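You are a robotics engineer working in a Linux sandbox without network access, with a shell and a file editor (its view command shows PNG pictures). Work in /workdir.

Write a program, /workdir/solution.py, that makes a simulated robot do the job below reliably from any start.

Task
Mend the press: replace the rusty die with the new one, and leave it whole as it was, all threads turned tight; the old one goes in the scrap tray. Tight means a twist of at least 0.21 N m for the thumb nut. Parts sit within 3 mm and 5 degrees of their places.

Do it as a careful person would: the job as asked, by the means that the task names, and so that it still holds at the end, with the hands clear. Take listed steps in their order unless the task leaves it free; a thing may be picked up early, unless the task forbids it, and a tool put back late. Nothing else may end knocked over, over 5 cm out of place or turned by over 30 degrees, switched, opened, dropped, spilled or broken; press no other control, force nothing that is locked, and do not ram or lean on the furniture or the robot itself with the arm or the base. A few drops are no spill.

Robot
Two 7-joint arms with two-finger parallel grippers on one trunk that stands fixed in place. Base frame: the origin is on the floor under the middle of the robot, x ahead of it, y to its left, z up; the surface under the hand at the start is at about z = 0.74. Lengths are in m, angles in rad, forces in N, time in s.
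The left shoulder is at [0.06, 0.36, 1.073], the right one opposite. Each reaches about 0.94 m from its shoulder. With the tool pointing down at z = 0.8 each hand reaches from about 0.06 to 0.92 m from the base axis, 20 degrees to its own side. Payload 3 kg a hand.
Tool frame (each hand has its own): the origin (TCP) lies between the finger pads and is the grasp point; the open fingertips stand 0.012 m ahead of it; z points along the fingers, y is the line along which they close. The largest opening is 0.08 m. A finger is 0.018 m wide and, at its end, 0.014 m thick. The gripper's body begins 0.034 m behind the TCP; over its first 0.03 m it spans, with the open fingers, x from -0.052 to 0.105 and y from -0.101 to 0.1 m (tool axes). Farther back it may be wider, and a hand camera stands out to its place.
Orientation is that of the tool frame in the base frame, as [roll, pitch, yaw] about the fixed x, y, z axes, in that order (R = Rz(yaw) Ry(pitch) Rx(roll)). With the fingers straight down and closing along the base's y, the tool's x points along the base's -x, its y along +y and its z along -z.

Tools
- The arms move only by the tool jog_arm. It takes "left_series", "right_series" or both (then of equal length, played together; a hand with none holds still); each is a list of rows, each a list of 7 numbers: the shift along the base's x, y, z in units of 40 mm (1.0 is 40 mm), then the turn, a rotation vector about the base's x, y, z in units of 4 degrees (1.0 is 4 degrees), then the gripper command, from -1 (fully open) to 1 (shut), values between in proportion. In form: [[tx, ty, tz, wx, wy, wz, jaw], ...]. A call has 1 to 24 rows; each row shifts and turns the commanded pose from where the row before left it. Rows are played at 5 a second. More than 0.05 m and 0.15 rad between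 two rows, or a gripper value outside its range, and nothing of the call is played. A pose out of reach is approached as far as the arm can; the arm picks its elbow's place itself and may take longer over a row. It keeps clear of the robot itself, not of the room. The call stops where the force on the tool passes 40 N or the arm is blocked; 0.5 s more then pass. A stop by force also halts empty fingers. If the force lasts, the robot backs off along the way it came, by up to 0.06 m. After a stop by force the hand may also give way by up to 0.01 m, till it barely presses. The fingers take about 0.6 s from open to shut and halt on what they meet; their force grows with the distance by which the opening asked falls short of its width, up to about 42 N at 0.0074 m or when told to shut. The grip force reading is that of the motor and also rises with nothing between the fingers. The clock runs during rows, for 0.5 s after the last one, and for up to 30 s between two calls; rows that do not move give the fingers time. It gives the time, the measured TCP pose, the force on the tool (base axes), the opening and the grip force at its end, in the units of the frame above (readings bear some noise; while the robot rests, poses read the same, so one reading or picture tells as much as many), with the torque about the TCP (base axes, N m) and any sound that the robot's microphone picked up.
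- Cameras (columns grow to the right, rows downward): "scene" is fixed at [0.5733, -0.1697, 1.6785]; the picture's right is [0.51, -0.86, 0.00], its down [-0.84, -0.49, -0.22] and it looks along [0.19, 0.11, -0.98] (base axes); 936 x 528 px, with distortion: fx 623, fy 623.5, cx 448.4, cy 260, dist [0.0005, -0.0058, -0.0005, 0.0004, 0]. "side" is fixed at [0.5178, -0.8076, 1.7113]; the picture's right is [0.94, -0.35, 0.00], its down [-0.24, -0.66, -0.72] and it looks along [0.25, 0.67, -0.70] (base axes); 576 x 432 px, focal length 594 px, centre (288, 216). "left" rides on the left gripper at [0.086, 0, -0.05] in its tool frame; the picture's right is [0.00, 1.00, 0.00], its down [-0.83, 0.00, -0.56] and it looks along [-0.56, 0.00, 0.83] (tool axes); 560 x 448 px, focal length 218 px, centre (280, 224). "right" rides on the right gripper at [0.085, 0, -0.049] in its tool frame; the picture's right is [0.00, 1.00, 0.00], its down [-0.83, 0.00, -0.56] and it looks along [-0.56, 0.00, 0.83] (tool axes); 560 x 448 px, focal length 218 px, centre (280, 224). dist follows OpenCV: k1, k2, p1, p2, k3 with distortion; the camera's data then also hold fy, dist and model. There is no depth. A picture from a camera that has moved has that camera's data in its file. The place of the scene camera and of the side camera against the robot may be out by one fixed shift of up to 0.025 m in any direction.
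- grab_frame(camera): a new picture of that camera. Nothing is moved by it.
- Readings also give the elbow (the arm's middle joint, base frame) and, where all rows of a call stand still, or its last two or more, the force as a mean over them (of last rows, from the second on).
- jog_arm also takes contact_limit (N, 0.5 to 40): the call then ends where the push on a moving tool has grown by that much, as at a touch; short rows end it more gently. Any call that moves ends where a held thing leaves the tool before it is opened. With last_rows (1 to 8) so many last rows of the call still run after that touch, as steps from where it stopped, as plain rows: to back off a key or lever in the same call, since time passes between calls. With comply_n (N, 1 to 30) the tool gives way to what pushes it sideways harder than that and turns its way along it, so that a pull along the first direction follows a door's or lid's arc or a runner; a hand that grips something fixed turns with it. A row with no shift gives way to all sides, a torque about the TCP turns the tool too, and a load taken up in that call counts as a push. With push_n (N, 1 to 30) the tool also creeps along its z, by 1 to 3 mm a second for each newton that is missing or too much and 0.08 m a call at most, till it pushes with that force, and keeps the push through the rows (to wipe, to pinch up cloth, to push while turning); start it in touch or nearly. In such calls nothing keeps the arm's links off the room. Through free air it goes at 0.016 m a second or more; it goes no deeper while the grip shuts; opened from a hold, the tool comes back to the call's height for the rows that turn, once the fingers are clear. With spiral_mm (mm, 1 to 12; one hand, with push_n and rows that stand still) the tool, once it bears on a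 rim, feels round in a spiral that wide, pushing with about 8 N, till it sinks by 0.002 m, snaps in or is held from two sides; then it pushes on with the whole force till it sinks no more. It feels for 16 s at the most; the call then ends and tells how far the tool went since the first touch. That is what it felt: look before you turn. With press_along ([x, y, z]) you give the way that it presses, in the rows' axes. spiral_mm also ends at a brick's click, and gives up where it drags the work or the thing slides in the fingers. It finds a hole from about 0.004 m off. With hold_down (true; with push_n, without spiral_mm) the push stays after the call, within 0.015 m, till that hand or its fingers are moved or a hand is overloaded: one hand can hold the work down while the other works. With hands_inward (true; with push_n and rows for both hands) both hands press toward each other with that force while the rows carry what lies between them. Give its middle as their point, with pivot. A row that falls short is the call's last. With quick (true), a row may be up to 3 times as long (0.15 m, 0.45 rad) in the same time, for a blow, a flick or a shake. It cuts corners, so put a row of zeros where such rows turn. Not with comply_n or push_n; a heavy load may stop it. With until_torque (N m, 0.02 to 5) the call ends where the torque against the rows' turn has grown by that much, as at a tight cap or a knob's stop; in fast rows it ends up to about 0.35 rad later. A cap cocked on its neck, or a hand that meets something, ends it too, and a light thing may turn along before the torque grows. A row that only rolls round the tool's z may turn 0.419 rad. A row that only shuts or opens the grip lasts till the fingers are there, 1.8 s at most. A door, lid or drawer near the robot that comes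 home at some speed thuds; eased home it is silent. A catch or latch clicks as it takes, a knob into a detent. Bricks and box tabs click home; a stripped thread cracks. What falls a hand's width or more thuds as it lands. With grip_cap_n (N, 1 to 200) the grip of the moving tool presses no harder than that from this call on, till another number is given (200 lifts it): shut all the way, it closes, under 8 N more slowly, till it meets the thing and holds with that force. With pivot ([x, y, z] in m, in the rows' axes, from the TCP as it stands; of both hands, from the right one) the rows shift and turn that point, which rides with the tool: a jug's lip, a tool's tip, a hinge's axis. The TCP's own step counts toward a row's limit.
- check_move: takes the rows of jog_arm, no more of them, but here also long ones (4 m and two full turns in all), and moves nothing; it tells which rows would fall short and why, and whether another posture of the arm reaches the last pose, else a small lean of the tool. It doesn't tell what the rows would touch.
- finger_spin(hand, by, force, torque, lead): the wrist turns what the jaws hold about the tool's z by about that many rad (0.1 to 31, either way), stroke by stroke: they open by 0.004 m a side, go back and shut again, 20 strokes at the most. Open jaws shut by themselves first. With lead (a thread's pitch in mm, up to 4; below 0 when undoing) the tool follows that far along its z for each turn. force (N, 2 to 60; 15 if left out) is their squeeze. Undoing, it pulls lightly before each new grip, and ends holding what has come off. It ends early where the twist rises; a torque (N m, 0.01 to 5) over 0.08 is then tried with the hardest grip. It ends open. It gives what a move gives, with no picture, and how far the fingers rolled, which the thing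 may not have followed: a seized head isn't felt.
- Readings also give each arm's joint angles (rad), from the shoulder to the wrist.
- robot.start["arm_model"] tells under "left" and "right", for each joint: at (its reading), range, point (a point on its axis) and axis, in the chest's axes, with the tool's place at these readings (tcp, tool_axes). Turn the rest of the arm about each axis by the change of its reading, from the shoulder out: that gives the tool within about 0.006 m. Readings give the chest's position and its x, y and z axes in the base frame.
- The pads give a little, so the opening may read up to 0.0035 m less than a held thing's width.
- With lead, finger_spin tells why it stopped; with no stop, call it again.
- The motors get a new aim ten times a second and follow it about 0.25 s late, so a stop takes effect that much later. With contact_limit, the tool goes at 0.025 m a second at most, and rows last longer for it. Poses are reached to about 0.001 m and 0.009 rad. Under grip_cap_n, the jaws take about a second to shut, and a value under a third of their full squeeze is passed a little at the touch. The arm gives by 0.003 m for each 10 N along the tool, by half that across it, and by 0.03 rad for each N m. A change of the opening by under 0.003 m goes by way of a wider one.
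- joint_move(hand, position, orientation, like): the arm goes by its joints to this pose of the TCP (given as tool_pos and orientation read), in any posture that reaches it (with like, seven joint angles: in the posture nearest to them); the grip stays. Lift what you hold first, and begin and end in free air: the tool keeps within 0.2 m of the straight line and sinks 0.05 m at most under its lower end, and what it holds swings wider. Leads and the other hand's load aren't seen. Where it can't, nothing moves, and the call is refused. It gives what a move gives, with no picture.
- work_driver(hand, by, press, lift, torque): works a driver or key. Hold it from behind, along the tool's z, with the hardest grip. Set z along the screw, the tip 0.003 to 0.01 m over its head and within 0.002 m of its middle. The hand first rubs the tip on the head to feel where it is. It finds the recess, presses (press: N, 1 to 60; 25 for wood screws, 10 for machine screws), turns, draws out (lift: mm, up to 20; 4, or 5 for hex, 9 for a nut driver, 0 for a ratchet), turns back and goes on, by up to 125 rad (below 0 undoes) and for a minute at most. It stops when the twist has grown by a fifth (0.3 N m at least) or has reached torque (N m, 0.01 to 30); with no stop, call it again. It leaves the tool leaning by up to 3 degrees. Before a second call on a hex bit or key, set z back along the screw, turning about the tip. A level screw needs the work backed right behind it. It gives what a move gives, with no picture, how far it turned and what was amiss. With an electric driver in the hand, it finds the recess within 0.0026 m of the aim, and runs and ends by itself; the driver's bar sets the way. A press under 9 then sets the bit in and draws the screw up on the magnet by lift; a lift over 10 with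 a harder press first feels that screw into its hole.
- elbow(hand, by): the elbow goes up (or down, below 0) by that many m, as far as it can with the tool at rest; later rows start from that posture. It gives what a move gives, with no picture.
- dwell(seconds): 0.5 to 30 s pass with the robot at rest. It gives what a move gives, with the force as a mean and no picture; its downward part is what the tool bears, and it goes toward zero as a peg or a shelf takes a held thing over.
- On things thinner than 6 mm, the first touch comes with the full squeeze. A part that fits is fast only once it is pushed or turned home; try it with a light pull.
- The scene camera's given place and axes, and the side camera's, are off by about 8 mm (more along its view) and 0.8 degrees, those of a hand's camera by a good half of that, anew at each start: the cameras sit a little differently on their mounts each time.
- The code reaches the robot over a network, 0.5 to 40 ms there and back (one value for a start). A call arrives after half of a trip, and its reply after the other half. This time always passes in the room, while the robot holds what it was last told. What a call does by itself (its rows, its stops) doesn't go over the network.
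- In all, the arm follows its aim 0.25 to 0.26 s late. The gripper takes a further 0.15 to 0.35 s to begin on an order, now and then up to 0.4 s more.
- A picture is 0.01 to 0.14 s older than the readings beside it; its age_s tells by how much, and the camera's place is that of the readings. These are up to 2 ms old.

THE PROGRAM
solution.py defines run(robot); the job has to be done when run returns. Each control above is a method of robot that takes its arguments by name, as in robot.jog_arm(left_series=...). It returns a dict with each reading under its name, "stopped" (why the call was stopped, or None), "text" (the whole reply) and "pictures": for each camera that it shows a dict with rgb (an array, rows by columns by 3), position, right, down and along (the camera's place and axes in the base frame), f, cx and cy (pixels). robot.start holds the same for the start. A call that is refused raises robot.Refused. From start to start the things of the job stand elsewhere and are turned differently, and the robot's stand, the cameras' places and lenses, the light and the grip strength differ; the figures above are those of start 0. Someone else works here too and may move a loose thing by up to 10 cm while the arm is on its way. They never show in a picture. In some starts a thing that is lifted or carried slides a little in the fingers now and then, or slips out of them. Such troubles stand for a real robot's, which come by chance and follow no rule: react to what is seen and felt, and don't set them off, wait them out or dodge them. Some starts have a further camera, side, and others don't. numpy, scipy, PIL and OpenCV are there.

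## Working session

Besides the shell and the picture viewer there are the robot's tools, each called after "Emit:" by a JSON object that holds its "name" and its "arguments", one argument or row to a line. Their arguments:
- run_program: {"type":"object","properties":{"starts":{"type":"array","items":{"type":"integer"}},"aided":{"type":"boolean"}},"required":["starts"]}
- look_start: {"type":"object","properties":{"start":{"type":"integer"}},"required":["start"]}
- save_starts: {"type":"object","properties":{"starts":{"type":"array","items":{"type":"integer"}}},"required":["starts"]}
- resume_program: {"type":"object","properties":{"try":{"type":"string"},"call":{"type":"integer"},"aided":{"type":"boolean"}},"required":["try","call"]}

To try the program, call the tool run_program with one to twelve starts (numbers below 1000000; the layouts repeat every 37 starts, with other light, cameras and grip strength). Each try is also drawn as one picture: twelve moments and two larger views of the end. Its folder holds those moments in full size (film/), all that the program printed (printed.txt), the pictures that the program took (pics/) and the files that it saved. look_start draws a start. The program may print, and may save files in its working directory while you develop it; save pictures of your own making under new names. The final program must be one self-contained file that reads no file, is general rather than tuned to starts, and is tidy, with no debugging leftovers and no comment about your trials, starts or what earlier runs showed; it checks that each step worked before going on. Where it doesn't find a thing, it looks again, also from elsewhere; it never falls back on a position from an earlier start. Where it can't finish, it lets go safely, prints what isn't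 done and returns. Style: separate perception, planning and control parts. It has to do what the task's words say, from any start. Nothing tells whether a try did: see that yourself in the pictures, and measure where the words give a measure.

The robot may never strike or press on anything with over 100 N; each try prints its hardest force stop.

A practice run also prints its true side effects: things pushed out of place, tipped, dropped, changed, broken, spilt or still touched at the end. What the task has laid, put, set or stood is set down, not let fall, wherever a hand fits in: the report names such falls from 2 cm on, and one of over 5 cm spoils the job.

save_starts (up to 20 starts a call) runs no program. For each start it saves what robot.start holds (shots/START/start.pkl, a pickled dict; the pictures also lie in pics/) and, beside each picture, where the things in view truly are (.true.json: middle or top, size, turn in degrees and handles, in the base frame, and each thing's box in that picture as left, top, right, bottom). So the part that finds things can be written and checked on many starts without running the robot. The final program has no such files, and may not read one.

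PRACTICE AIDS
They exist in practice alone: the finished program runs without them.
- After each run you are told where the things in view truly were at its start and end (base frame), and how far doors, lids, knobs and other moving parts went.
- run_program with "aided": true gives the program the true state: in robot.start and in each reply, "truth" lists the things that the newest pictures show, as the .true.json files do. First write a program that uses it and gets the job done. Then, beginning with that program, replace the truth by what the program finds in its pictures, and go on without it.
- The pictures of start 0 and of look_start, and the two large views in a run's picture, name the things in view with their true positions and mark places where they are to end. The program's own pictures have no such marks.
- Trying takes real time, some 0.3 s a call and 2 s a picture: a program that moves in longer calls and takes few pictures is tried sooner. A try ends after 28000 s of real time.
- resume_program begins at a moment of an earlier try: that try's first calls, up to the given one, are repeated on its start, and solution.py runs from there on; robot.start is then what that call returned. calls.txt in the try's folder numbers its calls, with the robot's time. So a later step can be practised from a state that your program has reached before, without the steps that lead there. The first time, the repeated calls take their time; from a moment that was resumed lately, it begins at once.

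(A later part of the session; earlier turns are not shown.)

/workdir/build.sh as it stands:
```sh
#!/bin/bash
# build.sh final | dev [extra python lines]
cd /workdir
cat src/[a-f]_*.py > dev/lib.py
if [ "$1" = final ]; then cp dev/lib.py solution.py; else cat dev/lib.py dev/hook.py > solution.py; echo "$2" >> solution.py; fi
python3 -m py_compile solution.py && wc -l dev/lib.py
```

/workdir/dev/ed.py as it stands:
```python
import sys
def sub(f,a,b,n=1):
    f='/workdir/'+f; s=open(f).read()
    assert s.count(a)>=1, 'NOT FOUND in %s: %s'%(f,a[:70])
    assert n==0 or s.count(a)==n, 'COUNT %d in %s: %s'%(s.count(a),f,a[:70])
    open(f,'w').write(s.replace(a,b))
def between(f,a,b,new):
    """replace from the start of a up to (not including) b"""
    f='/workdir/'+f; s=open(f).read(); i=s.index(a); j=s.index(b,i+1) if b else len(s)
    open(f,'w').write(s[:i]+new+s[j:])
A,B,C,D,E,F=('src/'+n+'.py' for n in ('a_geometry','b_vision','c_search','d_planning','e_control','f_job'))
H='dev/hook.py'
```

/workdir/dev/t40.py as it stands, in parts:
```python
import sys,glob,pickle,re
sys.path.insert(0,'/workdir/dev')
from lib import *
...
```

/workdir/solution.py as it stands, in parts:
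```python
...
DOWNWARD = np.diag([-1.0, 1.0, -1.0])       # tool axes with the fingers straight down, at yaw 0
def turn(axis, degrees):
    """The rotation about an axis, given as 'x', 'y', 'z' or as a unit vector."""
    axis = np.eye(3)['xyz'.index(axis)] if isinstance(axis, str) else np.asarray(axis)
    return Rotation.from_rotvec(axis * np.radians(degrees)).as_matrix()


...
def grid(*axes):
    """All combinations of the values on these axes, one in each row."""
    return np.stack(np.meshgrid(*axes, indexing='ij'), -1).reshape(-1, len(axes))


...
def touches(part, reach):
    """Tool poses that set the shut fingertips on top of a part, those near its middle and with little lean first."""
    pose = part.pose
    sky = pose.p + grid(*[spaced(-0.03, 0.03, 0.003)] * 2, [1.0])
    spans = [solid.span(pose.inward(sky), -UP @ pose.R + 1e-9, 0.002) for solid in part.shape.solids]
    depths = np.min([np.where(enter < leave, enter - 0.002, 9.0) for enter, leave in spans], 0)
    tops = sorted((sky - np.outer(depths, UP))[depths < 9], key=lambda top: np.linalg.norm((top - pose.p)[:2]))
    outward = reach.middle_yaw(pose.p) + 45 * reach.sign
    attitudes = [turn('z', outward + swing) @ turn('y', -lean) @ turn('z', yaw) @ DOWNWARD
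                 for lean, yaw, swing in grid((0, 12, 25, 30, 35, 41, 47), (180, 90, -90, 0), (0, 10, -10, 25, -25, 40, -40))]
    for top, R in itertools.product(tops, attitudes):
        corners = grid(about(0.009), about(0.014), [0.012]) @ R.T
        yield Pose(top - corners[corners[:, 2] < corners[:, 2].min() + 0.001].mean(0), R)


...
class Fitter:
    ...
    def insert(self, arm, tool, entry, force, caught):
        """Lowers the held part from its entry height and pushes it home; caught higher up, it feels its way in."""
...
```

```bash
cd /workdir && python3 - <<'E'
import sys
sys.path.insert(0,'/workdir/dev')
from ed import *
sub(D,"""    attitudes = [turn('z', outward + swing) @ turn('y', -lean) @ turn('z', yaw) @ DOWNWARD
                 for lean, yaw, swing in grid((0, 12, 25, 30, 35, 41, 47), (180, 90, -90, 0), (0, 10, -10, 25, -25, 40, -40))]
""","""    angles = grid((0, 12, 25, 30, 35, 41, 47), (180, 90, -90, 0), (0, 10, -10, 25, -25, 40, -40))
    attitudes = [turn('z', outward + swing) @ turn('y', -lean) @ turn('z', yaw) @ DOWNWARD
                 for lean, yaw, swing in angles]
""")
E
./build.sh final; awk 'length>120{print FILENAME": "FNR}' solution.py; sed -n 1,620p solution.py
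```

```text
2129 dev/lib.py
"""Mend the press: take it apart, scrap the rusty die, fit the new one and screw it together again.

The file has five parts: geometry and the shapes of things, perception (fitting those shapes to the
edges in pictures), planning (reach, clearance, grasps, free places), control (moving one arm), and
the job that strings them together. Lengths are in metres, angles in degrees unless named otherwise.
"""
import functools
import itertools
from dataclasses import dataclass

import cv2
import numpy as np
from scipy import ndimage
from scipy.optimize import least_squares
from scipy.spatial import ConvexHull, cKDTree
from scipy.spatial.transform import Rotation

# ======================================================================================== geometry

UP = np.array([0.0, 0.0, 1.0])
DOWNWARD = np.diag([-1.0, 1.0, -1.0])       # tool axes with the fingers straight down, at yaw 0


def turn(axis, degrees):
    """The rotation about an axis, given as 'x', 'y', 'z' or as a unit vector."""
    axis = np.eye(3)['xyz'.index(axis)] if isinstance(axis, str) else np.asarray(axis)
    return Rotation.from_rotvec(axis * np.radians(degrees)).as_matrix()


def angle_between(a, b):
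    return np.degrees(np.arctan2(np.linalg.norm(np.cross(a, b)), np.dot(a, b)))


def least_turn(a, b):
    """The smallest rotation that takes the direction a to the direction b."""
    axis = np.cross(a, b) + np.cross(a, [3e-10, 1e-10, 2e-10])
    return turn(axis / np.linalg.norm(axis), angle_between(a, b))


def wrapped(degrees, period=360.0):
    return (degrees + period / 2) % period - period / 2


def shrunk(value, by):
    """A value brought nearer to zero by so much, but not past it."""
    return value - np.clip(value, -by, by)


def grid(*axes):
    """All combinations of the values on these axes, one in each row."""
    return np.stack(np.meshgrid(*axes, indexing='ij'), -1).reshape(-1, len(axes))


def spaced(low, high, step):
    """Evenly spaced values from low to high, both included, at most step apart."""
    return np.linspace(low, high, int(np.ceil((high - low) / step - 1e-9)) + 1)


class Pose:
    """A rigid placement: position p and rotation matrix R."""

    def __init__(self, p=(0.0, 0.0, 0.0), R=np.eye(3)):
        self.p, self.R = np.array(p, float), np.array(R, float)

    def __matmul__(self, other):
        return Pose(self.outward(other.p), self.R @ other.R)

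    def inverse(self):
        return Pose(-self.p @ self.R, self.R.T)

    def outward(self, points):
        return np.asarray(points) @ self.R.T + self.p

    def inward(self, points):
        return (np.asarray(points) - self.p) @ self.R

    def shifted(self, shift):
        return Pose(self.p + shift, self.R)

    def raised(self, height):
        return self.shifted(UP * height)

    def nudged(self, twist):
        """Shifted by twist[:3] and turned about its own origin by the rotation vector twist[3:]."""
        return Pose(self.p + twist[:3], Rotation.from_rotvec(twist[3:]).as_matrix() @ self.R)

    @property
    def yaw(self):
        level = least_turn(self.R[:, 2], UP) @ self.R
        return np.degrees(np.arctan2(level[1, 0], level[0, 0]))

    @property
    def tilt(self):
        return angle_between(self.R[:, 2], UP)


EDGE_STEP = 0.002


def segment(a, b):
    """Sample points and tangents along a straight edge."""
    a, b = np.array(a, float), np.array(b, float)
    length = np.linalg.norm(b - a)
    count = int(length / EDGE_STEP)
    share = (np.arange(count)[:, None] + 0.5) / max(count, 1)
    return np.hstack([a + share * (b - a), np.tile((b - a) / max(length, 1e-9), (count, 1))])


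def circle(x, y, z, radius):
    """Sample points and tangents along a level circle."""
    angle = spaced(0, 2 * np.pi, EDGE_STEP / radius)[1:]
    cos, sin = np.cos(angle), np.sin(angle)
    return np.column_stack([x + radius * cos, y + radius * sin, z + 0 * cos, -sin, cos, 0 * cos])


def rectangle(x, y, z):
    """Sample points and tangents along a level rectangle with these x and y ranges."""
    corners = [(x[0], y[0], z), (x[1], y[0], z), (x[1], y[1], z), (x[0], y[1], z)]
    return np.vstack([segment(corners[i - 1], corners[i]) for i in range(4)])


def about(half, middle=0.0):
    return middle - half, middle + half


class Box:
    """A solid box, given by its x, y and z ranges. A plain one shows no edges of its own."""

    def __init__(self, x, y, z, plain=False):
        self.low, self.high = np.sort([x, y, z]).T
        uprights = [segment((a, b, z[0]), (a, b, z[1])) for a in x for b in y]
        self.lines = np.vstack([rectangle(x, y, z[0]), rectangle(x, y, z[1]), *uprights])[:0 if plain else None]

    def edges(self, eye):
        return self.lines

    def span(self, origins, rays, shrink=0.0):
        """Where rays enter and leave the solid, in multiples of their length."""
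        a, b = (self.low + shrink - origins) / rays, (self.high - shrink - origins) / rays
        return np.minimum(a, b).max(-1), np.maximum(a, b).min(-1)

    def distance(self, points):
        out = np.maximum(self.low - points, points - self.high)
        return np.linalg.norm(np.maximum(out, 0), axis=-1) + np.minimum(out.max(-1), 0)

    def surface(self, step):
        points = grid(*(spaced(a, b, step) for a, b in zip(self.low, self.high)))
        return points[self.distance(points) > -1e-6]


class Cylinder:
    """A solid cylinder along z, given by its middle, its radius and its z range."""

    def __init__(self, x, y, radius, z):
        self.middle, self.radius = np.array([x, y]), radius
        self.low, self.high = np.array([x - radius, y - radius, z[0]]), np.array([x + radius, y + radius, z[1]])
        self.lines = np.vstack([circle(x, y, height, radius) for height in z])

    def edges(self, eye):
        away = eye[:2] - self.middle
        half = np.arccos(min(1.0, self.radius / max(np.linalg.norm(away), 1e-9)))
        angles = np.arctan2(away[1], away[0]) + np.array([half, -half])
        sides = self.middle + self.radius * np.column_stack([np.cos(angles), np.sin(angles)])
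        return np.vstack([self.lines, *(segment((*side, self.low[2]), (*side, self.high[2])) for side in sides)])

    def span(self, origins, rays, shrink=0.0):
        start, flat = origins[..., :2] - self.middle, rays[..., :2]
        a, b = (flat * flat).sum(-1), (start * flat).sum(-1)
        root = np.sqrt(np.maximum(b * b - a * ((start * start).sum(-1) - (self.radius - shrink) ** 2), 0))
        foot = (self.low[2] + shrink - origins[..., 2]) / rays[..., 2]
        top = (self.high[2] - shrink - origins[..., 2]) / rays[..., 2]
        return np.maximum((-b - root) / a, np.minimum(foot, top)), np.minimum((root - b) / a, np.maximum(foot, top))

    def distance(self, points):
        out = np.stack([np.linalg.norm(points[..., :2] - self.middle, axis=-1) - self.radius,
                        np.maximum(self.low[2] - points[..., 2], points[..., 2] - self.high[2])], -1)
        return np.linalg.norm(np.maximum(out, 0), axis=-1) + np.minimum(out.max(-1), 0)

    def surface(self, step):
        angles = spaced(0, 2 * np.pi, step / self.radius)[1:]
        wall = grid([self.radius], angles, spaced(self.low[2], self.high[2], step))
        ends = grid(spaced(0, self.radius, step)[:-1], angles[::2], [self.low[2], self.high[2]])
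        radius, angle, height = np.vstack([wall, ends]).T
        return np.column_stack([self.middle[0] + radius * np.cos(angle), self.middle[1] + radius * np.sin(angle),
                                height])


class Shape:
    """A union of solids, with further lines on them: marks (holes, labels, chamfers) and faint ones (ribs, folds)."""

    def __init__(self, solids, marks=(), ribs=()):
        self.solids, self.marks, self.ribs = solids, list(marks), list(ribs)
        self.low = np.min([solid.low for solid in solids], 0)
        self.high = np.max([solid.high for solid in solids], 0)

    def edges(self, eye, ribbed=False):
        """Points and tangents of the edges that an eye at this place sees."""
        lines = np.vstack([solid.edges(eye) for solid in self.solids] + self.marks + self.ribs * ribbed)
        rays = eye - lines[:, :3] + 1e-9
        across = np.linalg.norm(np.cross(lines[:, 3:], rays), axis=1) / np.linalg.norm(rays, axis=1)
        seen = across > 0.35
        for solid in self.solids:
            enter, leave = solid.span(lines[:, :3], rays, 0.0003)
            seen &= np.maximum(enter, 0) >= np.minimum(leave, 1)
        return lines[seen]

    def distance(self, points):
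        return np.min([solid.distance(points) for solid in self.solids], 0)

    @functools.cache
    def surface(self, step):
        points = np.vstack([solid.surface(step) for solid in self.solids])
        return points[self.distance(points) > -0.0005]


# ------------------------------------------------------------------- the shapes of the job's things
# The press, the tray and the block have their origin on the bench under their middle, the loose
# parts have it in their middle. All are long along their own y.

POST_Y = 0.058
THREAD_PITCH = 0.00125
NUT_WIDTH = 0.03


def nut_solids(y, z):
    """The knurled wheel of a thumb nut, and the collar on which it stands."""
    return [Cylinder(0, y, 0.0148, (z - 0.003, z + 0.007)), Cylinder(0, y, 0.009, (z - 0.007, z - 0.003))]


def bridge_solids(z):
    """The bridge's plate, the ram with its cap, the punch and the two bushes."""
    return [Box(about(0.021), about(0.076), (z - 0.011, z + 0.001)), Cylinder(0, 0, 0.0134, (z + 0.001, z + 0.0276)),
            Cylinder(0, 0, 0.006, (z + 0.03, z + 0.033)), Box(about(0.0035), about(0.015), (z - 0.029, z - 0.011)),
            *(Cylinder(0, y, 0.013, (z - 0.033, z - 0.011)) for y in about(POST_Y))]


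def frame_solids(outer, inner, z):
    """Four plain walls between an outer and an inner rectangle, each given by its half sizes."""
    return [wall for side in (-1, 1) for wall in (
        Box((side * inner[0], side * outer[0]), about(outer[1]), z, plain=True),
        Box(about(outer[0]), (side * inner[1], side * outer[1]), z, plain=True))]


def press_shape(assembled):
    """The fixed part of the press, alone or with its bridge, nuts and die in place."""
    solids = [Box(about(0.05), about(0.1), (0, 0.012)), *frame_solids((0.026, 0.036), (0.015, 0.022), (0.012, 0.0215))]
    marks = [rectangle((-0.045, -0.033), about(0.0355), 0.012), Box(about(0.026), about(0.036), (0.012, 0.0215)).lines]
    for y in about(POST_Y):
        solids += [Cylinder(0, y, 0.013, (0.012, 0.034)), Cylinder(0, y, 0.006, (0.034, 0.064)),
                   Cylinder(0, y, 0.004, (0.064, 0.0845)), *nut_solids(y, 0.075) * assembled]
    if assembled:
        return Shape(solids + [Box(about(0.013), about(0.02), (0.0215, 0.039)), *bridge_solids(0.067)], marks)
    return Shape(solids, marks + [rectangle(about(0.0135), about(0.0205), 0.02)])


def die_shape():
    """A block with a chamfered groove along its top."""
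    jaws = [Box((side * 0.004, side * 0.013), about(0.02), (0.0045, 0.0135), plain=True) for side in (-1, 1)]
    profile = [(0.004, 0.0045), (0.004, 0.011), (0.0065, 0.0135), (0.013, 0.0135), (0.013, 0.0045)]
    marks = []
    for side in (-1, 1):
        marks += [segment((side * x, -0.02, z), (side * x, 0.02, z)) for x, z in profile[:-1]]
        marks += [segment((side * a[0], y, a[1]), (side * b[0], y, b[1]))
                  for a, b in zip(profile, profile[1:]) for y in about(0.02)]
    return Shape([Box(about(0.013), about(0.02), (-0.0135, 0.0045)), *jaws], marks)


def tray_shape():
    floor = Box(about(0.055), about(0.08), (0, 0.004), plain=True)
    return Shape([floor, *frame_solids((0.055, 0.08), (0.052, 0.077), (0, 0.032))],
                 [rectangle(about(0.055), about(0.08), z) for z in (0, 0.032)],
                 [Box(about(0.0518), about(0.0768), (0.004, 0.032)).lines])


@functools.cache
def hand_shape(opening):
    """The gripper with its camera and wrist, in the tool frame, at an opening given in whole mm."""
    gap = opening / 2000
    fingers = [Box(about(half), (side * gap, side * (gap + thick)), z, plain=True) for side in (-1, 1)
               for half, thick, z in ((0.009, 0.0145, (0, 0.012)), (0.009, 0.018, (-0.012, 0)),
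                                      (0.0105, 0.027, (-0.034, -0.012)))]
    return Shape(fingers + [Box(x, y, z, plain=True) for x, y, z in (
        (about(0.021), about(0.102), (-0.05, -0.034)), (about(0.032), about(0.102), (-0.11, -0.05)),
        ((-0.054, -0.028), about(0.018), (-0.092, -0.045)), (about(0.055), about(0.055), (-0.25, -0.11)),
        ((0.03, 0.08), about(0.016), (-0.11, -0.07)), ((0.074, 0.119), about(0.017), (-0.092, -0.048)))])


BARE_PRESS, WHOLE_PRESS = press_shape(False), press_shape(True)
DIE, TRAY = die_shape(), tray_shape()
BRIDGE = Shape(bridge_solids(0), [circle(0, y, z, 0.0065) for y in about(POST_Y) for z in (0.001, -0.033)])
NUT = Shape(nut_solids(0, 0), [circle(0, 0, z, 0.0042) for z in about(0.007)],
            [segment(*turn('z', yaw).dot([[0.0148] * 2, [0, 0], [-0.003, 0.007]]).T) for yaw in range(0, 360, 5)])
BLOCK = Shape([Box(about(0.035), about(0.045), (0, 0.018))])


@dataclass(eq=False)
class Thing:
    """Something on the bench, with the pose in which it was last known (None if it is not)."""
    name: str
    shape: Shape
    pose: Pose = None

    def distance(self, points):
        """The least distance of these points from the thing; below 0, some are inside it."""
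        return self.shape.distance(self.pose.inward(points)).min()


@dataclass(eq=False)
class Grip:
    """A way to hold a part: the line along which the fingers close, the width there, the height in the part
    at which that line lies, and how far behind it the grasp point stays."""
    across: np.ndarray
    width: float
    height: float
    back: float


@dataclass(eq=False)
class Part(Thing):
    """A loose part: its place in the press, the ways it can lie (upright first) and be held (the last only as a
    makeshift), and the turns after which it looks nearly the same."""
    seat: Pose = None
    rests: tuple = (np.eye(3),)
    grips: tuple = ()
    twins: tuple = ()
    rusty: bool = False
    sure: bool = False          # whether the pose is good enough to act on without a closer look

    def like(self, pose, reference):
        """Of the poses that look the same as this one, the one nearest to the reference rotation."""
        if self.shape is NUT:
            return Pose(pose.p, least_turn(reference[:, 2], pose.R[:, 2]) @ reference)
        return Pose(pose.p, max((pose.R, pose.R @ turn('z', 180)), key=lambda R: np.trace(reference.T @ R)))

    def gap(self, a, b):
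        """The distance and the angle between two poses of the part."""
        turned = Rotation.from_matrix(self.like(a, b.R).R @ b.R.T)
        return np.linalg.norm(a.p - b.p), np.degrees(turned.magnitude())

    def outweighs(self, thing):
        """Whether the part, as it falls, can knock a thing out of its place."""
< truncated lines 343-349 >
                 rests=(np.eye(3), turn('x', 90), turn('x', 180)), twins=(Pose((0, 0, 0.004), turn('x', 180)),),
                 grips=(*(Grip(turn('z', yaw) @ x, NUT_WIDTH, 0, 0.0085) for yaw in range(0, 180, 15)),
                        Grip(UP, 0.014, 0, 0.0085)))
            for side, post in zip(('right', 'left'), about(POST_Y))]
    bridge = Part('bridge', BRIDGE, seat=Pose((0, 0, 0.067)),
                  rests=(*(turn('y', tilt) for tilt in (0, 72, 90, 106)), turn('x', 153)),
                  grips=(Grip(x, 0.042, -0.005, 0.009), Grip(y, 0.027, 0.018, 0.004)))
    dies = [Part(name, DIE, seat=Pose((0, 0, 0.0255)), rests=(np.eye(3), turn('y', 90), turn('x', 90), turn('y', 180)),
                 grips=(Grip(x, 0.026, 0, 0.0125), Grip(y, 0.04, 0, 0.0125)), rusty=rusty,
                 twins=tuple(Pose(R=turn('y', angle)) for angle in (90, 180, 270)))
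            for name, rusty in (('rusty die', True), ('new die', False))]
    return nuts, bridge, *dies


# ====================================================================================== perception

GOOD_MATCH, FAIR_MATCH, POOR_MATCH = 0.43, 0.33, 0.26
BATCH = 500                 # how many poses are worked on at once
ALL_WAYS = np.eye(6)
ON_A_PLANE = ALL_WAYS[:, [0, 1, 5]]
SIGHT_LINES = np.array([[np.sqrt(1 - z * z) * np.cos(2.39996 * i), np.sqrt(1 - z * z) * np.sin(2.39996 * i), z]
                        for i, z in enumerate(np.linspace(-0.997, 0.997, 300))], np.float32)


class Mount:
    """By how much a camera is off its reported pose: in its own axes, and together with the arm that carries it."""

    def __init__(self, own=Pose(), carrier=(0.0, 0.0, 0.0)):
        self.own, self.carrier = own, np.array(carrier)

    def correct(self, reported):
        return (reported @ self.own).shifted(self.carrier)


class View:
    """One picture as a pinhole view: where its edges are, and what stands in front of them."""

    def __init__(self, picture, mount, hand=None):
        self.focal = np.array([picture['f'], picture.get('fy', picture['f'])])
        self.centre = np.array([picture['cx'], picture['cy']]) - 0.5
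        rgb = np.ascontiguousarray(picture['rgb'])
        if picture.get('dist') is not None:
            lens = np.array([[self.focal[0], 0, self.centre[0]], [0, self.focal[1], self.centre[1]], [0, 0, 1]])
            maps = cv2.initUndistortRectifyMap(lens, np.array(picture['dist'], float), None, lens,
                                               rgb.shape[1::-1], cv2.CV_32FC1)
            rgb = cv2.remap(rgb, *maps, cv2.INTER_CUBIC, borderMode=cv2.BORDER_REPLICATE)
        self.raw, self.gain = rgb, np.float32(135 / np.percentile(rgb[::2, ::2], 60, axis=(0, 1)).clip(1))
        self.size = np.array(rgb.shape[1::-1])
        axes = np.column_stack([picture['right'], picture['down'], picture['along']])
        self.reported = Pose(picture['position'], Rotation.from_matrix(axes).as_matrix())
        self.eye = mount.correct(self.reported)
        self.hand = hand
        self.slopes, self.faint = self.structure(0.8)
        self.trust = np.ones(self.size[::-1], np.float32)       # how much an edge counts at each pixel
        self.cover([])

    @property
    def rgb(self):
        """The colours, balanced so that the bench top, which fills most of each picture, is a light grey."""
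        return self.raw * self.gain

    def structure(self, blur):
        """The products xx, yy and xy of the colour slopes, and the squared slope below which an edge is faint."""
        smooth = cv2.GaussianBlur(self.rgb, (0, 0), blur)
        dx, dy = (cv2.Sobel(smooth, -1, *order, scale=(blur + 0.6) / 11.2) for order in ((1, 0), (0, 1)))
        slopes = np.dstack([(a * b).sum(-1) for a, b in ((dx, dx), (dy, dy), (dx, dy))])
        return slopes, 9 * max(1.0, float(np.percentile(slopes[..., 0] + slopes[..., 1], 35)))

    def project(self, points):
        """Pixels and depths of points given in the base frame."""
        local = self.eye.inward(points)
        return local[..., :2] / np.maximum(local[..., 2:], 1e-4) * self.focal + self.centre, local[..., 2]

    def rays(self, low, high):
        """The lines of sight, in the camera's axes, of the pixels from one corner to another."""
        columns, rows = np.meshgrid(*((np.arange(low[k], high[k]) - self.centre[k]) / self.focal[k] for k in (0, 1)))
        return np.dstack([columns, rows, np.ones_like(rows)])

    def cover(self, things):
        """Takes note of known things: what they hide, and which edges are theirs."""
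        self.depth = np.full(self.size[::-1], np.inf, np.float32)
        self.taken = np.zeros(self.size[::-1], np.uint8)
        self.fields = {}
        for thing in things:
            self.render(thing.shape.solids, thing.pose)
        for thing in things:
            self.taken[self.cells(self.outline(thing.shape, thing.pose, ribbed=True)[1])] = 1
        self.taken = cv2.dilate(self.taken, np.ones((5, 5), np.uint8))
        if self.hand:
            self.render(self.hand.shape.solids[:8], self.hand.pose)
        self.depth = cv2.erode(self.depth, np.ones((3, 3), np.uint8))
        self.depth[:3], self.depth[-3:], self.depth[:, :3], self.depth[:, -3:] = 0, 0, 0, 0

    def render(self, solids, pose):
        for solid in solids:
            pixels = self.project(pose.outward(grid(*zip(solid.low, solid.high))))[0]
            low, high = (np.clip(bound, 0, self.size).astype(int) for bound in (pixels.min(0), pixels.max(0) + 2))
            rays = self.rays(low, high) @ (self.eye.R.T @ pose.R) + 1e-9
            enter, leave = solid.span(pose.inward(self.eye.p), rays)
            patch = self.depth[low[1]:high[1], low[0]:high[0]]
            np.minimum(patch, np.where((enter < leave) & (enter > 0), enter, np.inf), out=patch, casting='unsafe')

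    def cells(self, pixels):
        """The row and column indices nearest to these pixels."""
        columns, rows = np.moveaxis(np.clip(pixels + 0.5, 0, self.size - 1).astype(np.int32), -1, 0)
        return rows, columns

    def sees(self, points, slack=0.003):
        pixels, depth = self.project(points)
        return (depth > 0.02) & (depth < self.depth[self.cells(pixels)] + slack)

    def outline(self, shape, pose, ribbed=False):
        """The visible edge points of a shape: in space, in the picture, and their normals there."""
        lines = shape.edges(pose.inward(self.eye.p), ribbed)
        lines = lines[self.sees(pose.outward(lines[:, :3]))]
        points = pose.outward(lines[:, :3])
        pixels = self.project(points)[0]
        along = self.project(points + lines[:, 3:] @ pose.R.T * 1e-4)[0] - pixels
        return points, pixels, along[:, ::-1] * [-1, 1] / np.linalg.norm(along, axis=1, keepdims=True)

    def nearest_edges(self, pixels, normals, reach):
        """For each point, the offset along its normal to an edge that runs the same way, and how clear that is."""
        offsets = spaced(-reach - 0.25, reach + 0.25, 0.25)
        probes = (pixels[:, None] + offsets[:, None] * normals[:, None]).astype(np.float32)
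        xx, yy, xy = np.moveaxis(cv2.remap(self.slopes, probes, None, cv2.INTER_LINEAR), -1, 0)
        x, y = normals.T[..., None]
        across, total = np.abs(xx * x * x + yy * y * y + 2 * xy * x * y), xx + yy
        peak = (across[:, 1:-1] >= across[:, :-2]) & (across[:, 1:-1] > across[:, 2:])
        clear = peak * np.maximum((3 * across - 2 * total) / (total + self.faint), 0)[:, 1:-1]
        best = (clear * across[:, 1:-1] ** 0.25 * np.exp(-(offsets[1:-1] / reach) ** 2)).argmax(1)
        return offsets[1:-1][best], clear[np.arange(len(best)), best]

    def crests(self):
        """The pixels on which edges run, with the normals of those edges and how clear they are."""
        xx, yy, xy = np.moveaxis(self.slopes, -1, 0)
        angle, strength = 0.5 * np.arctan2(2 * xy, xx - yy), xx + yy
        pixels, normals = np.dstack(np.meshgrid(*map(np.arange, self.size))), np.dstack([np.cos(angle), np.sin(angle)])
        beside = [cv2.remap(strength, (pixels + way * normals).astype(np.float32), None, cv2.INTER_LINEAR)
                  for way in (-1, 1)]
        crest = strength > np.maximum(np.maximum(*beside), self.faint)
        return pixels[crest], normals[crest], strength[crest] / (strength[crest] + 4 * self.faint)

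    def direction_field(self, distance, grain):
        """Edge directions (as doubled angles) at a grain given in m, without the edges of known things."""
        blur = round(max(0.8, 0.6 * grain * self.focal[0] / distance), 1)
        if blur not in self.fields:
            slopes, faint = self.structure(blur)
            xx, yy, xy = np.moveaxis(slopes, -1, 0)
            field = np.dstack([yy - xx, -2 * xy]) / (xx + yy + faint)[..., None]
            self.fields[blur] = (field * (self.trust * (1 - 0.7 * self.taken))[..., None]).astype(np.float32)
        return self.fields[blur]


@functools.cache
def templates(shape):
    """For each line of sight, an even choice of the shape's visible edge points and tangents."""
    count = 48 if np.linalg.norm(shape.high - shape.low) < 0.1 else 128
    chosen = []
    for sight in SIGHT_LINES:
        lines = shape.edges(sight * 0.4)
        chosen.append(lines[np.linspace(0, len(lines) - 1, count).astype(int)])
    return np.array(chosen, np.float32)


def rough_scores(shape, places, rotations, views, grain):
    """How well the edges in the views run along the shape's outline, for many poses at once."""
    total, weight = np.zeros(len(places)), np.full(len(places), 0.15 + 0.1 * len(views))
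    for view in views:
        field = view.direction_field(np.linalg.norm(places.mean(0) - view.eye.p), grain)
        for start in range(0, len(places), BATCH):
            batch = slice(start, start + BATCH)
            origin = view.eye.inward(places[batch]).astype(np.float32)[:, None]
            axes = (rotations[batch].transpose(0, 2, 1) @ view.eye.R).astype(np.float32)
            lines = templates(shape)[((axes * origin).sum(-1) @ SIGHT_LINES.T).argmin(1)]
            points, tangents = lines[..., :3] @ axes + origin, lines[..., 3:] @ axes
            depth = np.maximum(points[..., 2], 1e-4)
            x, y = points[..., 0] / depth, points[..., 1] / depth
            cells = view.cells(np.dstack([x, y]) * view.focal.astype(np.float32) + view.centre.astype(np.float32))
            seen = (depth > 0.02) & (depth < view.depth[cells] + 0.004)
            tx, ty = tangents[..., 0] - x * tangents[..., 2], tangents[..., 1] - y * tangents[..., 2]
            found = field[cells]
            match = (found[..., 0] * (tx * tx - ty * ty) + found[..., 1] * 2 * tx * ty) / (tx * tx + ty * ty + 1e-6)
            total[batch] += (match * seen).mean(1)
            weight[batch] += 0.9 * seen.mean(1)
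    return total / weight


def refine(shape, pose, views, ways=ALL_WAYS, reaches=(4, 3, 3, 2, 2, 1.5, 1.5)):
    """Moves a pose, in the given ways only, until the shape's outline lies on the edges in the views."""
    damping = ways.T @ np.diag([3e4] * 3 + [30.0] * 3) @ ways
    for reach in reaches:
        normal_matrix, pull = damping.copy(), np.zeros(ways.shape[1])
        for view in views:
            points, pixels, normals = view.outline(shape, pose)
            if len(points) == 0:
                continue
            offsets, clear = view.nearest_edges(pixels, normals, reach)
            local = view.eye.inward(points)
            sideways = normals * view.focal / local[:, 2:]
            slope = np.column_stack([sideways, -(sideways * local[:, :2]).sum(1) / local[:, 2]]) @ view.eye.R.T
            jacobian = np.hstack([slope, np.cross(points - pose.p, slope)]) @ ways
            weights = clear / (1 + (2.5 * offsets / reach) ** 2)
            normal_matrix += jacobian.T @ (jacobian * weights[:, None])
            pull += jacobian.T @ (weights * offsets)
        pose = pose.nudged(ways @ np.linalg.solve(normal_matrix, pull))
    return pose


def agreement(shape, pose, views):
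    """The share, from 0 to 1, of the shape's outline that lies on clear edges in the views, whichever way it runs."""
    found, expected, whole = np.zeros((len(views), 2, 2)), np.zeros((len(views), 2, 2)), 1
    for k, view in enumerate(views):
        _, pixels, normals = view.outline(shape, pose)
        whole += len(shape.edges(pose.inward(view.eye.p)))
        if len(pixels):
            offsets, clear = view.nearest_edges(pixels, normals, 2.0)
            weights = clear * np.exp(-0.5 * (offsets / 1.2) ** 2) * view.trust[view.cells(pixels)]
            telling = normals * (1 - 0.7 * view.taken[view.cells(pixels)])[:, None]
            found[k], expected[k] = telling.T @ (normals * weights[:, None]), telling.T @ normals
    found, expected = (np.sqrt(np.abs(np.linalg.det(sums))).sum() for sums in (found, expected))
    return found / max(expected + 6, 0.18 * whole)


def coverage(shape, pose, views):
    """The share, from 0 to 1, of the edges in and close round the shape's picture that its outline accounts for."""
    total, count = 0.0, 12.0
    for view in views:
        points, pixels, normals = view.outline(shape, pose, ribbed=True)
        if len(pixels) < 10:
            continue
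        depth = view.project(points)[1].mean()
        margin, gap = view.focal[0] / depth * np.array([0.004, EDGE_STEP])
        spots, ways, clear = view.crests
        near = np.flatnonzero(((spots > pixels.min(0) - margin) & (spots < pixels.max(0) + margin)).all(1))
        sides, cells = ConvexHull(pixels, qhull_options='QJ').equations, view.cells(spots[near])
        near = near[((spots[near] @ sides[:, :2].T + sides[:, 2]).max(1) < margin)
                    & (view.taken[cells] == 0) & (view.depth[cells] > depth - 0.01)]
        distances, nearest = cKDTree(pixels).query(spots[near], 4)
        offsets = ((spots[near, None] - pixels[nearest]) * normals[nearest]).sum(-1)
        along = (np.abs((ways[near, None] * normals[nearest]).sum(-1)) > 0.85) & (distances < gap + 1.5)
        total += (clear[near] * (along * np.exp(-0.5 * (offsets / 1.3) ** 2)).max(1, initial=0)).sum()
        count += clear[near].sum()
    return total / count


@dataclass
class Match:
    """A pose with its score, and the score of the best clearly different pose at the same place."""
    pose: Pose
    score: float
    rival: float = 0.0


def rated(shape, pose, views):
    """A pose with a score that is high only if outline and picture each account for the other."""
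    return Match(pose, np.sqrt(agreement(shape, pose, views) * coverage(shape, pose, views)))


def best_of(matches):
    return max(matches, key=lambda match: match.score)


def yawed(rest, step, span=360):
    return Rotation.from_euler('z', np.arange(-span / 2, span / 2, step)[:, None], degrees=True).as_matrix() @ rest


def all_pairs(places, rotations):
    return np.repeat(places, len(rotations), 0), np.tile(rotations, (len(places), 1, 1))


def leaders(scores, places, rotations, count, near=0.008):
```

```bash
cd /workdir && sed -n 340,350p solution.py; sed -n 620,940p solution.py
```

```text
    def outweighs(self, thing):
        """Whether the part, as it falls, can knock a thing out of its place."""
        return isinstance(thing, Part) and thing.shape.high[1] < self.shape.high[1]


def new_parts():
    """The two nuts, the bridge, the rusty die and the new die."""
    x, y = np.eye(3)[:2]
    nuts = [Part(f'{side} thumb nut', NUT, seat=Pose((0, post, 0.075)),
                 rests=(np.eye(3), turn('x', 90), turn('x', 180)), twins=(Pose((0, 0, 0.004), turn('x', 180)),),
                 grips=(*(Grip(turn('z', yaw) @ x, NUT_WIDTH, 0, 0.0085) for yaw in range(0, 180, 15)),
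def leaders(scores, places, rotations, count, near=0.008):
    """The indices of the best poses, leaving out those that are close to a better one."""
    order = np.argsort(-scores)[:5000]
    picks = []
    while len(order) and len(picks) < count:
        picks.append(order[0])
        alike = np.abs((rotations[order] * rotations[order[0]]).sum(1)).min(1) > 0.95
        order = order[~alike | (np.linalg.norm(places[order] - places[order[0]], axis=1) > near)]
    return picks


def find_level(shape, views, places, rotations, grain, ways=ON_A_PLANE):
    """The best match of a large shape that stands level at one of these places, turned in one of these ways."""
    places, rotations = all_pairs(places, rotations)
    picks = leaders(rough_scores(shape, places, rotations, views, grain), places, rotations, 4, 3 * grain)
    poses = [refine(shape, Pose(places[k], rotations[k]), views, ways, (7, 6, 4, 4, 3, 3, 2, 2, 1.5, 1.5, 1.5))
             for k in picks]
    return best_of(Match(pose, agreement(shape, pose, views)) for pose in poses)


def tinted(view, places, test, radius):
    """Those places round which most of the picture passes the colour test."""
    size = max(3, int(2 * radius * view.focal[0] / np.linalg.norm(places.mean(0) - view.eye.p)))
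    share = cv2.blur(test(*np.moveaxis(view.rgb, -1, 0)).astype(np.float32), (size, size))
    return places[(share[view.cells(view.project(places)[0])] > 0.55) & view.sees(places)]


def is_dark(red, green, blue):
    return red + green + blue < 320


def is_red(red, green, blue):
    return red > 1.2 * green + 2


def calibrate(sightings, press):
    """From the press as each view shows it: the true pose of the press, and how each camera sits on its mount."""
    cameras = sorted({camera for camera, _, _ in sightings})
    on_hand, fixed = np.repeat([0.005, 0.01, 0.0007], 3), np.repeat([0.02, 0.015, 0.0007], 3)
    slack = np.concatenate([on_hand if camera in ('left', 'right') else fixed for camera in cameras])
    seen = []
    for camera, view, pose in sightings:
        points, pixels, _ = view.outline(WHOLE_PRESS, pose)
        seen.append((camera, view, pose.inward(points[::12]), pixels[::12]))

    def unpack(values):
        mounts = [Mount(Pose().nudged(off[:6]), off[6:]) for off in values[4:].reshape(-1, 9)]
        return press.nudged(np.r_[values[:3], 0, 0, values[3]]), dict(zip(cameras, mounts))

    def misfit(values):
        pose, mounts = unpack(values)
        errors = [values[4:] / slack]
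        for camera, view, points, pixels in seen:
            local = mounts[camera].correct(view.reported).inward(pose.outward(points))
            errors.append((local[:, :2] / local[:, 2:] * view.focal + view.centre - pixels).ravel())
        return np.concatenate(errors)

    solution = least_squares(misfit, np.zeros(4 + len(slack)), x_scale=0.01)
    return *unpack(solution.x), np.sqrt(np.mean(solution.fun[len(slack):] ** 2))


def measure(views, rough):
    """The pose of the press and the cameras' mounts from named views of it, or None if these do not agree."""
    places = rough.p + grid(*[spaced(-0.04, 0.04, 0.005)] * 2, [-0.008, 0, 0.008])
    matches = [find_level(WHOLE_PRESS, [view], places, yawed(rough.R, 2, 10), 0.004, ALL_WAYS) for _, view in views]
    for _ in range(3):
        sightings = [(*named, match.pose) for named, match in zip(views, matches) if match.score > GOOD_MATCH]
        if not sightings:
            return None
        press, mounts, misfit = calibrate(sightings, rough)
        for camera, view in views:
            view.eye = mounts.get(camera, Mount()).correct(view.reported)
        poses = [refine(WHOLE_PRESS, press, [view]) for _, view in views]
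        matches = [Match(pose, agreement(WHOLE_PRESS, pose, [view])) for pose, (_, view) in zip(poses, views)]
    fewest = min(sum(camera == side for camera, _, _ in sightings) for side in ('left', 'right'))
    return (press, mounts) if fewest >= 3 and misfit < 1.0 else None


class Relief:
    """The heights of the bench and of the known things on it, within a box of places."""
    STEP = 0.002

    def __init__(self, things, surface, places):
        self.holds, self.level = surface.holds, surface.level
        self.corner = places[:, :2].min(0) - 0.1
        axes = [np.arange(low, high, self.STEP) for low, high in zip(self.corner, places[:, :2].max(0) + 0.1)]
        sky = grid(*axes, [self.level + 1.0])
        self.heights = np.full([len(axis) for axis in axes], self.level)
        for thing in things:
            heights = np.full(len(sky), self.level)
            near = np.flatnonzero(np.abs(sky[:, :2] - thing.pose.p[:2]).max(1) < 0.12)
            for solid in thing.shape.solids:
                enter, leave = solid.span(thing.pose.inward(sky[near]), -UP @ thing.pose.R + 1e-9, 0.0005)
                heights[near] = np.maximum(heights[near], (enter < leave) * (self.level + 1.0005 - enter))
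            trim = 9 if thing.shape is BRIDGE else 2        # a part can lie a little way under the bridge's plate
            self.heights = np.maximum(self.heights, ndimage.minimum_filter(heights.reshape(self.heights.shape), trim))

    def lower(self, shape, places, rotations):
        """The places at which the shape, let down from above, first touches."""
        hull = shape.surface(0.013).astype(np.float32)
        places = np.array(places)
        for start in range(0, len(places), BATCH):
            batch = slice(start, start + BATCH)
            offsets = hull @ rotations[batch].transpose(0, 2, 1).astype(np.float32)
            cells = (offsets[..., :2] + (places[batch, None, :2] - self.corner).astype(np.float32)) / self.STEP + 0.5
            cells = np.clip(cells.astype(np.int32), 0, np.array(self.heights.shape) - 1)
            places[batch, 2] = (self.heights[cells[..., 0], cells[..., 1]] - offsets[..., 2]).max(1)
        return places


def busyness(places, views, radius, on_things):
    """The share of unexplained edges round each place, on the bare bench only or also on the known things."""
    total, voters = np.zeros(len(places)), np.full(len(places), 0.3)
    for view in views:
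        distance = np.linalg.norm(places.mean(0) - view.eye.p)
        edges = np.linalg.norm(view.direction_field(distance, 0.003), axis=-1) > 0.45
        edges &= on_things | ~ndimage.binary_dilation(np.isfinite(view.depth), iterations=3)
        size = max(3, int(2 * radius * view.focal[0] / distance))
        share = cv2.blur(edges.astype(np.float32), (size, size))[view.cells(view.project(places)[0])]
        seen = view.sees(places, 0.05 if on_things else 0.01)
        total, voters = total + seen * np.log(share + 0.02), voters + seen
    return np.exp((total + 0.3 * np.log(0.02)) / voters)


def looks_rusty(shape, pose, views):
    """Whether the faces that a shape in this pose shows are red-brown."""
    points, red = pose.outward(0.8 * shape.surface(0.006)), []
    for view in views:
        colours = view.rgb[view.cells(view.project(points[view.sees(points, 0.0)])[0])]
        red += list(is_red(*colours.T))
    return len(red) > 0 and np.mean(red) > 0.4


def home_in(shape, places, rotations, views, relief, wobble, population, count):
    """The best poses on the relief among those given and ever finer variations of them, turned by about the wobble."""
    random = np.random.default_rng(0)
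    for spread, kept in ((1.0, 20), (0.6, 20), (0.35, 10), (0.2, 5), (0.0, 1)):
        places = relief.lower(shape, places, rotations)
        scores = rough_scores(shape, places, rotations, views, max(0.0015, 0.003 * spread)) - ~relief.holds(places)
        picks = leaders(scores, places, rotations, kept * count, 0.002 + 0.004 * spread)
        if spread:
            picks = np.resize(picks, population)
            turns = Rotation.from_rotvec(random.normal(0, spread, (population, 3)) * wobble, degrees=True)
            places = places[picks] + random.normal(0, 0.004 * spread, (population, 3))
            rotations = turns.as_matrix() @ rotations[picks]
    return [Pose(places[k], rotations[k]) for k in picks]


def plausibility(part, pose, others, level):
    """How likely a part is to lean in this pose: touching one of the other things, and sunk into nothing firm."""
    points = pose.outward(part.shape.surface(0.003))
    firm = [thing for thing in others if not part.outweighs(thing)]
    if min(points[:, 2].min() - level, *(thing.distance(points) for thing in firm)) < -0.003:
        return 0.5
    return 0.95 if min(thing.distance(points) for thing in others) < 0.002 else 0.85


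def ways_to_lie(part):
    """For each side on which a part can lie, the rotations to try."""
    step = 6 if part.shape is BRIDGE else 12
    upright_span = step if part.shape is NUT else 180
    return [yawed(rest, step, 360 if abs(rest[2, 2]) < 1 else upright_span) for rest in part.rests]


def peaks(places, scores, count, taken=()):
    """The places taken and so many more with the highest scores, all well apart."""
    picks = list(taken)
    for _ in range(count):
        free = np.all([np.linalg.norm(places - pick, axis=1) > 0.025 for pick in picks] + [scores > 0.05], 0)
        picks += [places[free][scores[free].argmax()]] if free.any() else []
    return picks


def likely_places(part, places, views, relief, count):
    """A few places at which the views show anything new on the bench, and a few with something like the part."""
    picks = peaks(places, busyness(places, views, 0.02, False), count)
    places = places[busyness(places, views, 0.022, True) > 0.1][::3 if part.shape is BRIDGE else 1]
    if len(places):
        places, rotations = all_pairs(places, np.vstack(ways_to_lie(part)))
        scores = rough_scores(part.shape, relief.lower(part.shape, places, rotations), rotations, views, 0.003)
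        picks = peaks(places, scores, count, picks)
    return picks


def lying_matches(part, place, views, relief):
    """Matches of a part that lies on one of its sides close to a place."""
    shape, far = part.shape, 0.028 if part.shape is BRIDGE else 0.012
    places = place + grid(*[spaced(-far, far, 0.004)] * 2, [0])
    poses = [pose for rotations in ways_to_lie(part)
             for pose in home_in(shape, *all_pairs(places, rotations), views, relief, [0, 0, 6], 600, 2)]
    matches = [rated(shape, refine(shape, pose, views, ON_A_PLANE), views) for pose in poses]
    for twin in [best_of(matches).pose @ twin for twin in part.twins]:
        pose = Pose(relief.lower(shape, [twin.p], twin.R[None])[0], twin.R)
        matches.append(rated(shape, refine(shape, pose, views, ON_A_PLANE), views))
    return matches


def leaning_matches(part, starts, views, relief, others):
    """Matches of a part that leans in some way, sought round these poses; they count for less than lying ones."""
    shape = part.shape
    starts = np.array([pose.p for pose in starts]), np.array([pose.R for pose in starts])
    poses = home_in(shape, *starts, views, relief, [20, 20, 15], 12000 if shape is DIE else 5000, 8)
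    matches = [rated(shape, refine(shape, pose, views), views) for pose in poses]
    matches += [rated(shape, refine(shape, best_of(matches).pose @ twin, views), views) for twin in part.twins]
    return [Match(match.pose, match.score * plausibility(part, match.pose, others, relief.level)) for match in matches]


def recognise(part, views, others, surface, places, seats=(), count=1):
    """The best matches of a part that lies or leans at one of these places, or is in one of the seats."""
    if not surface.holds(places).any():
        return []
    for view in views:
        view.cover(others)
        surface.discount_clutter(view)
    shape, relief = part.shape, Relief(others, surface, places)
    groups = [lying_matches(part, place, views, relief)
              for place in likely_places(part, places[surface.holds(places)], views, relief, count + 1)]
    if seats:
        groups.append([rated(shape, refine(shape, seat, views, ALL_WAYS[:, :3]), views) for seat in seats])
    matches = [match for group in groups for match in group]
    for rank, group in enumerate(groups):
        if rank == 0 or best_of(group).score > 0.7 * best_of(matches).score:
            matches += leaning_matches(part, [match.pose for match in group], views, relief, others)
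    matches = sorted((match for match in matches if surface.holds(match.pose.p)), key=lambda match: -match.score)
    best = []
    for match in matches:
        if (all(np.linalg.norm(match.pose.p - other.pose.p) > 0.03 for other in best)
                and (shape is not DIE or part.rusty == looks_rusty(DIE, match.pose, views))):
            gaps = [(other.score, *part.gap(other.pose, match.pose)) for other in matches]
            match.rival = max([score for score, distance, angle in gaps if distance < 0.03 and angle > 25], default=0.0)
            best.append(match)
    return best[:count]


def find_held(part, view, held):
    """The pose of a held part in the tool frame, sought round the one believed; it can slide along the pads."""
    tool = view.hand.pose
    view.cover([])
    slides = grid(spaced(-0.014, 0.014, 0.002), [-0.001, 0, 0.001], spaced(-0.006, 0.016, 0.002))
    pitches = Rotation.from_euler('y', spaced(-40, 40, 4)[:, None], degrees=True).as_matrix()
    places, rotations = all_pairs(tool.outward(held.p + slides), tool.R @ pitches @ held.R)
    scores = rough_scores(part.shape, places, rotations, [view], 0.0015)
    scores -= 0.1 * np.linalg.norm(rotations - tool.R @ held.R, axis=(1, 2))
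    ways = np.kron(np.eye(2), tool.R)[:, [0, 1, 2, 4]]
    starts = [tool @ held] + [Pose(places[k], rotations[k]) for k in leaders(scores, places, rotations, 8, 0.003)]
    matches = [rated(part.shape, refine(part.shape, start, [view], ways), [view]) for start in starts]
    best = matches[0] if matches[0].score > 0.93 * best_of(matches).score else best_of(matches)
    found = part.like(tool.inverse() @ best.pose, held.R)
    shift, pitch = found.p - held.p, Rotation.from_matrix(found.R @ held.R.T).as_rotvec(degrees=True)[1]
    sight = held.p - tool.inward(view.eye.p)
    sight /= np.linalg.norm(sight)
    # One picture tells depth and pitch only roughly: within that doubt, take the part to have slid straight down.
    depth = np.clip(shift[0] / sight[0], -0.0025, 0.0025)
    return Match(Pose(found.p - sight * depth, turn('y', shrunk(pitch, 1.5)) @ held.R), best.score)


class Surface:
    """Which parts of the bench top are bare, and where tall clutter stands, from views of all of it."""
    STEP = 0.005
    X, Y = np.arange(0.4, 1.2, STEP), np.arange(-0.7, 0.7, STEP)

    def __init__(self, views, press, things):
        self.level = press.p[2]
        places = grid(self.X, self.Y, [self.level])
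        pictured, bare, known = np.any([self.read(view, places, press, things) for view in views], 0)
        known = ndimage.binary_dilation(known, iterations=3)
        on_bench = np.cumsum(bare, 0) > 0
        tall, wide = (ndimage.binary_opening(on_bench & pictured & ~bare & ~known, np.ones((n, n))) for n in (11, 17))
        tall &= wide | ~ndimage.binary_propagation(wide, mask=tall)     # a small thing by a wide one is no part of it
        inside = ndimage.distance_transform_edt(tall).ravel() * self.STEP
        rim = (inside > 0) & (inside < 0.11)
        self.clutter = places[rim] + np.outer(2.2 * inside[rim], UP)
        self.room = ndimage.distance_transform_edt(bare | known) * self.STEP
        self.inland = ndimage.distance_transform_edt(on_bench) * self.STEP
        self.plain = np.pad((on_bench & ~tall)[1:-1, 1:-1], 1)
        self.open = ndimage.binary_erosion(on_bench, iterations=3) & ~ndimage.binary_erosion(tall, iterations=3)

    def read(self, view, places, press, things):
        """Which places a view shows, which of them as smooth bench top, and which are behind known things."""
        view.cover(things)
        cells = view.cells(view.project(places)[0])
        pictured = view.sees(places)
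        known = ~pictured & view.sees(places, 0.03)
        smooth = view.slopes[..., :2].sum(-1) < 1.7 * view.faint
        regions = ndimage.label(ndimage.binary_erosion(smooth))[0][cells] * pictured
        ring = (np.linalg.norm(places - press.p, axis=1) < 0.2) & (regions > 0)
        bare = np.zeros(len(places), bool)
        if ring.any():
            bare = regions == np.bincount(regions[ring]).argmax()
            ratio = np.log((view.rgb[cells] + 1) / np.median(view.rgb[cells][bare & ring] + 1, 0))
            bare &= (np.ptp(ratio, axis=1) < 0.15) & (np.abs(ratio.mean(1)) < 0.45)
        return np.reshape([pictured, bare, known], (3, len(self.X), -1))

    def cells(self, points):
        cells = np.round((points[..., :2] - [self.X[0], self.Y[0]]) / self.STEP).astype(int)
        return tuple(np.moveaxis(np.clip(cells, 0, np.array(self.room.shape) - 1), -1, 0))

    def discount_clutter(self, view):
        """Makes the edges that a view shows on clutter or off the bench count for less."""
        rays = view.rays((0, 0), view.size) @ view.eye.R.T
        places = view.eye.p + rays * (self.level - view.eye.p[2]) / np.minimum(rays[..., 2:], -1e-6)
        view.trust[~self.plain[self.cells(places)]] = 0.5

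    def room_at(self, points):
        """How far the bench is bare round these points."""
        return self.room[self.cells(points)]

    def inland_at(self, points):
        """How far these points are from the edge of the bench."""
        return self.inland[self.cells(points)]

    def holds(self, places):
        """Which of these places are on the bench and outside the clutter."""
        return self.open[self.cells(places)]


# ======================================================================================== planning

ROUGH_LEVEL = 0.74
HAND_CAMERA = Pose((0.085, 0, -0.05), turn('y', -34) @ turn('z', 90))
FINGER_GAP = 0.012          # by how much the fingers stand wider than a part when they pass it
```

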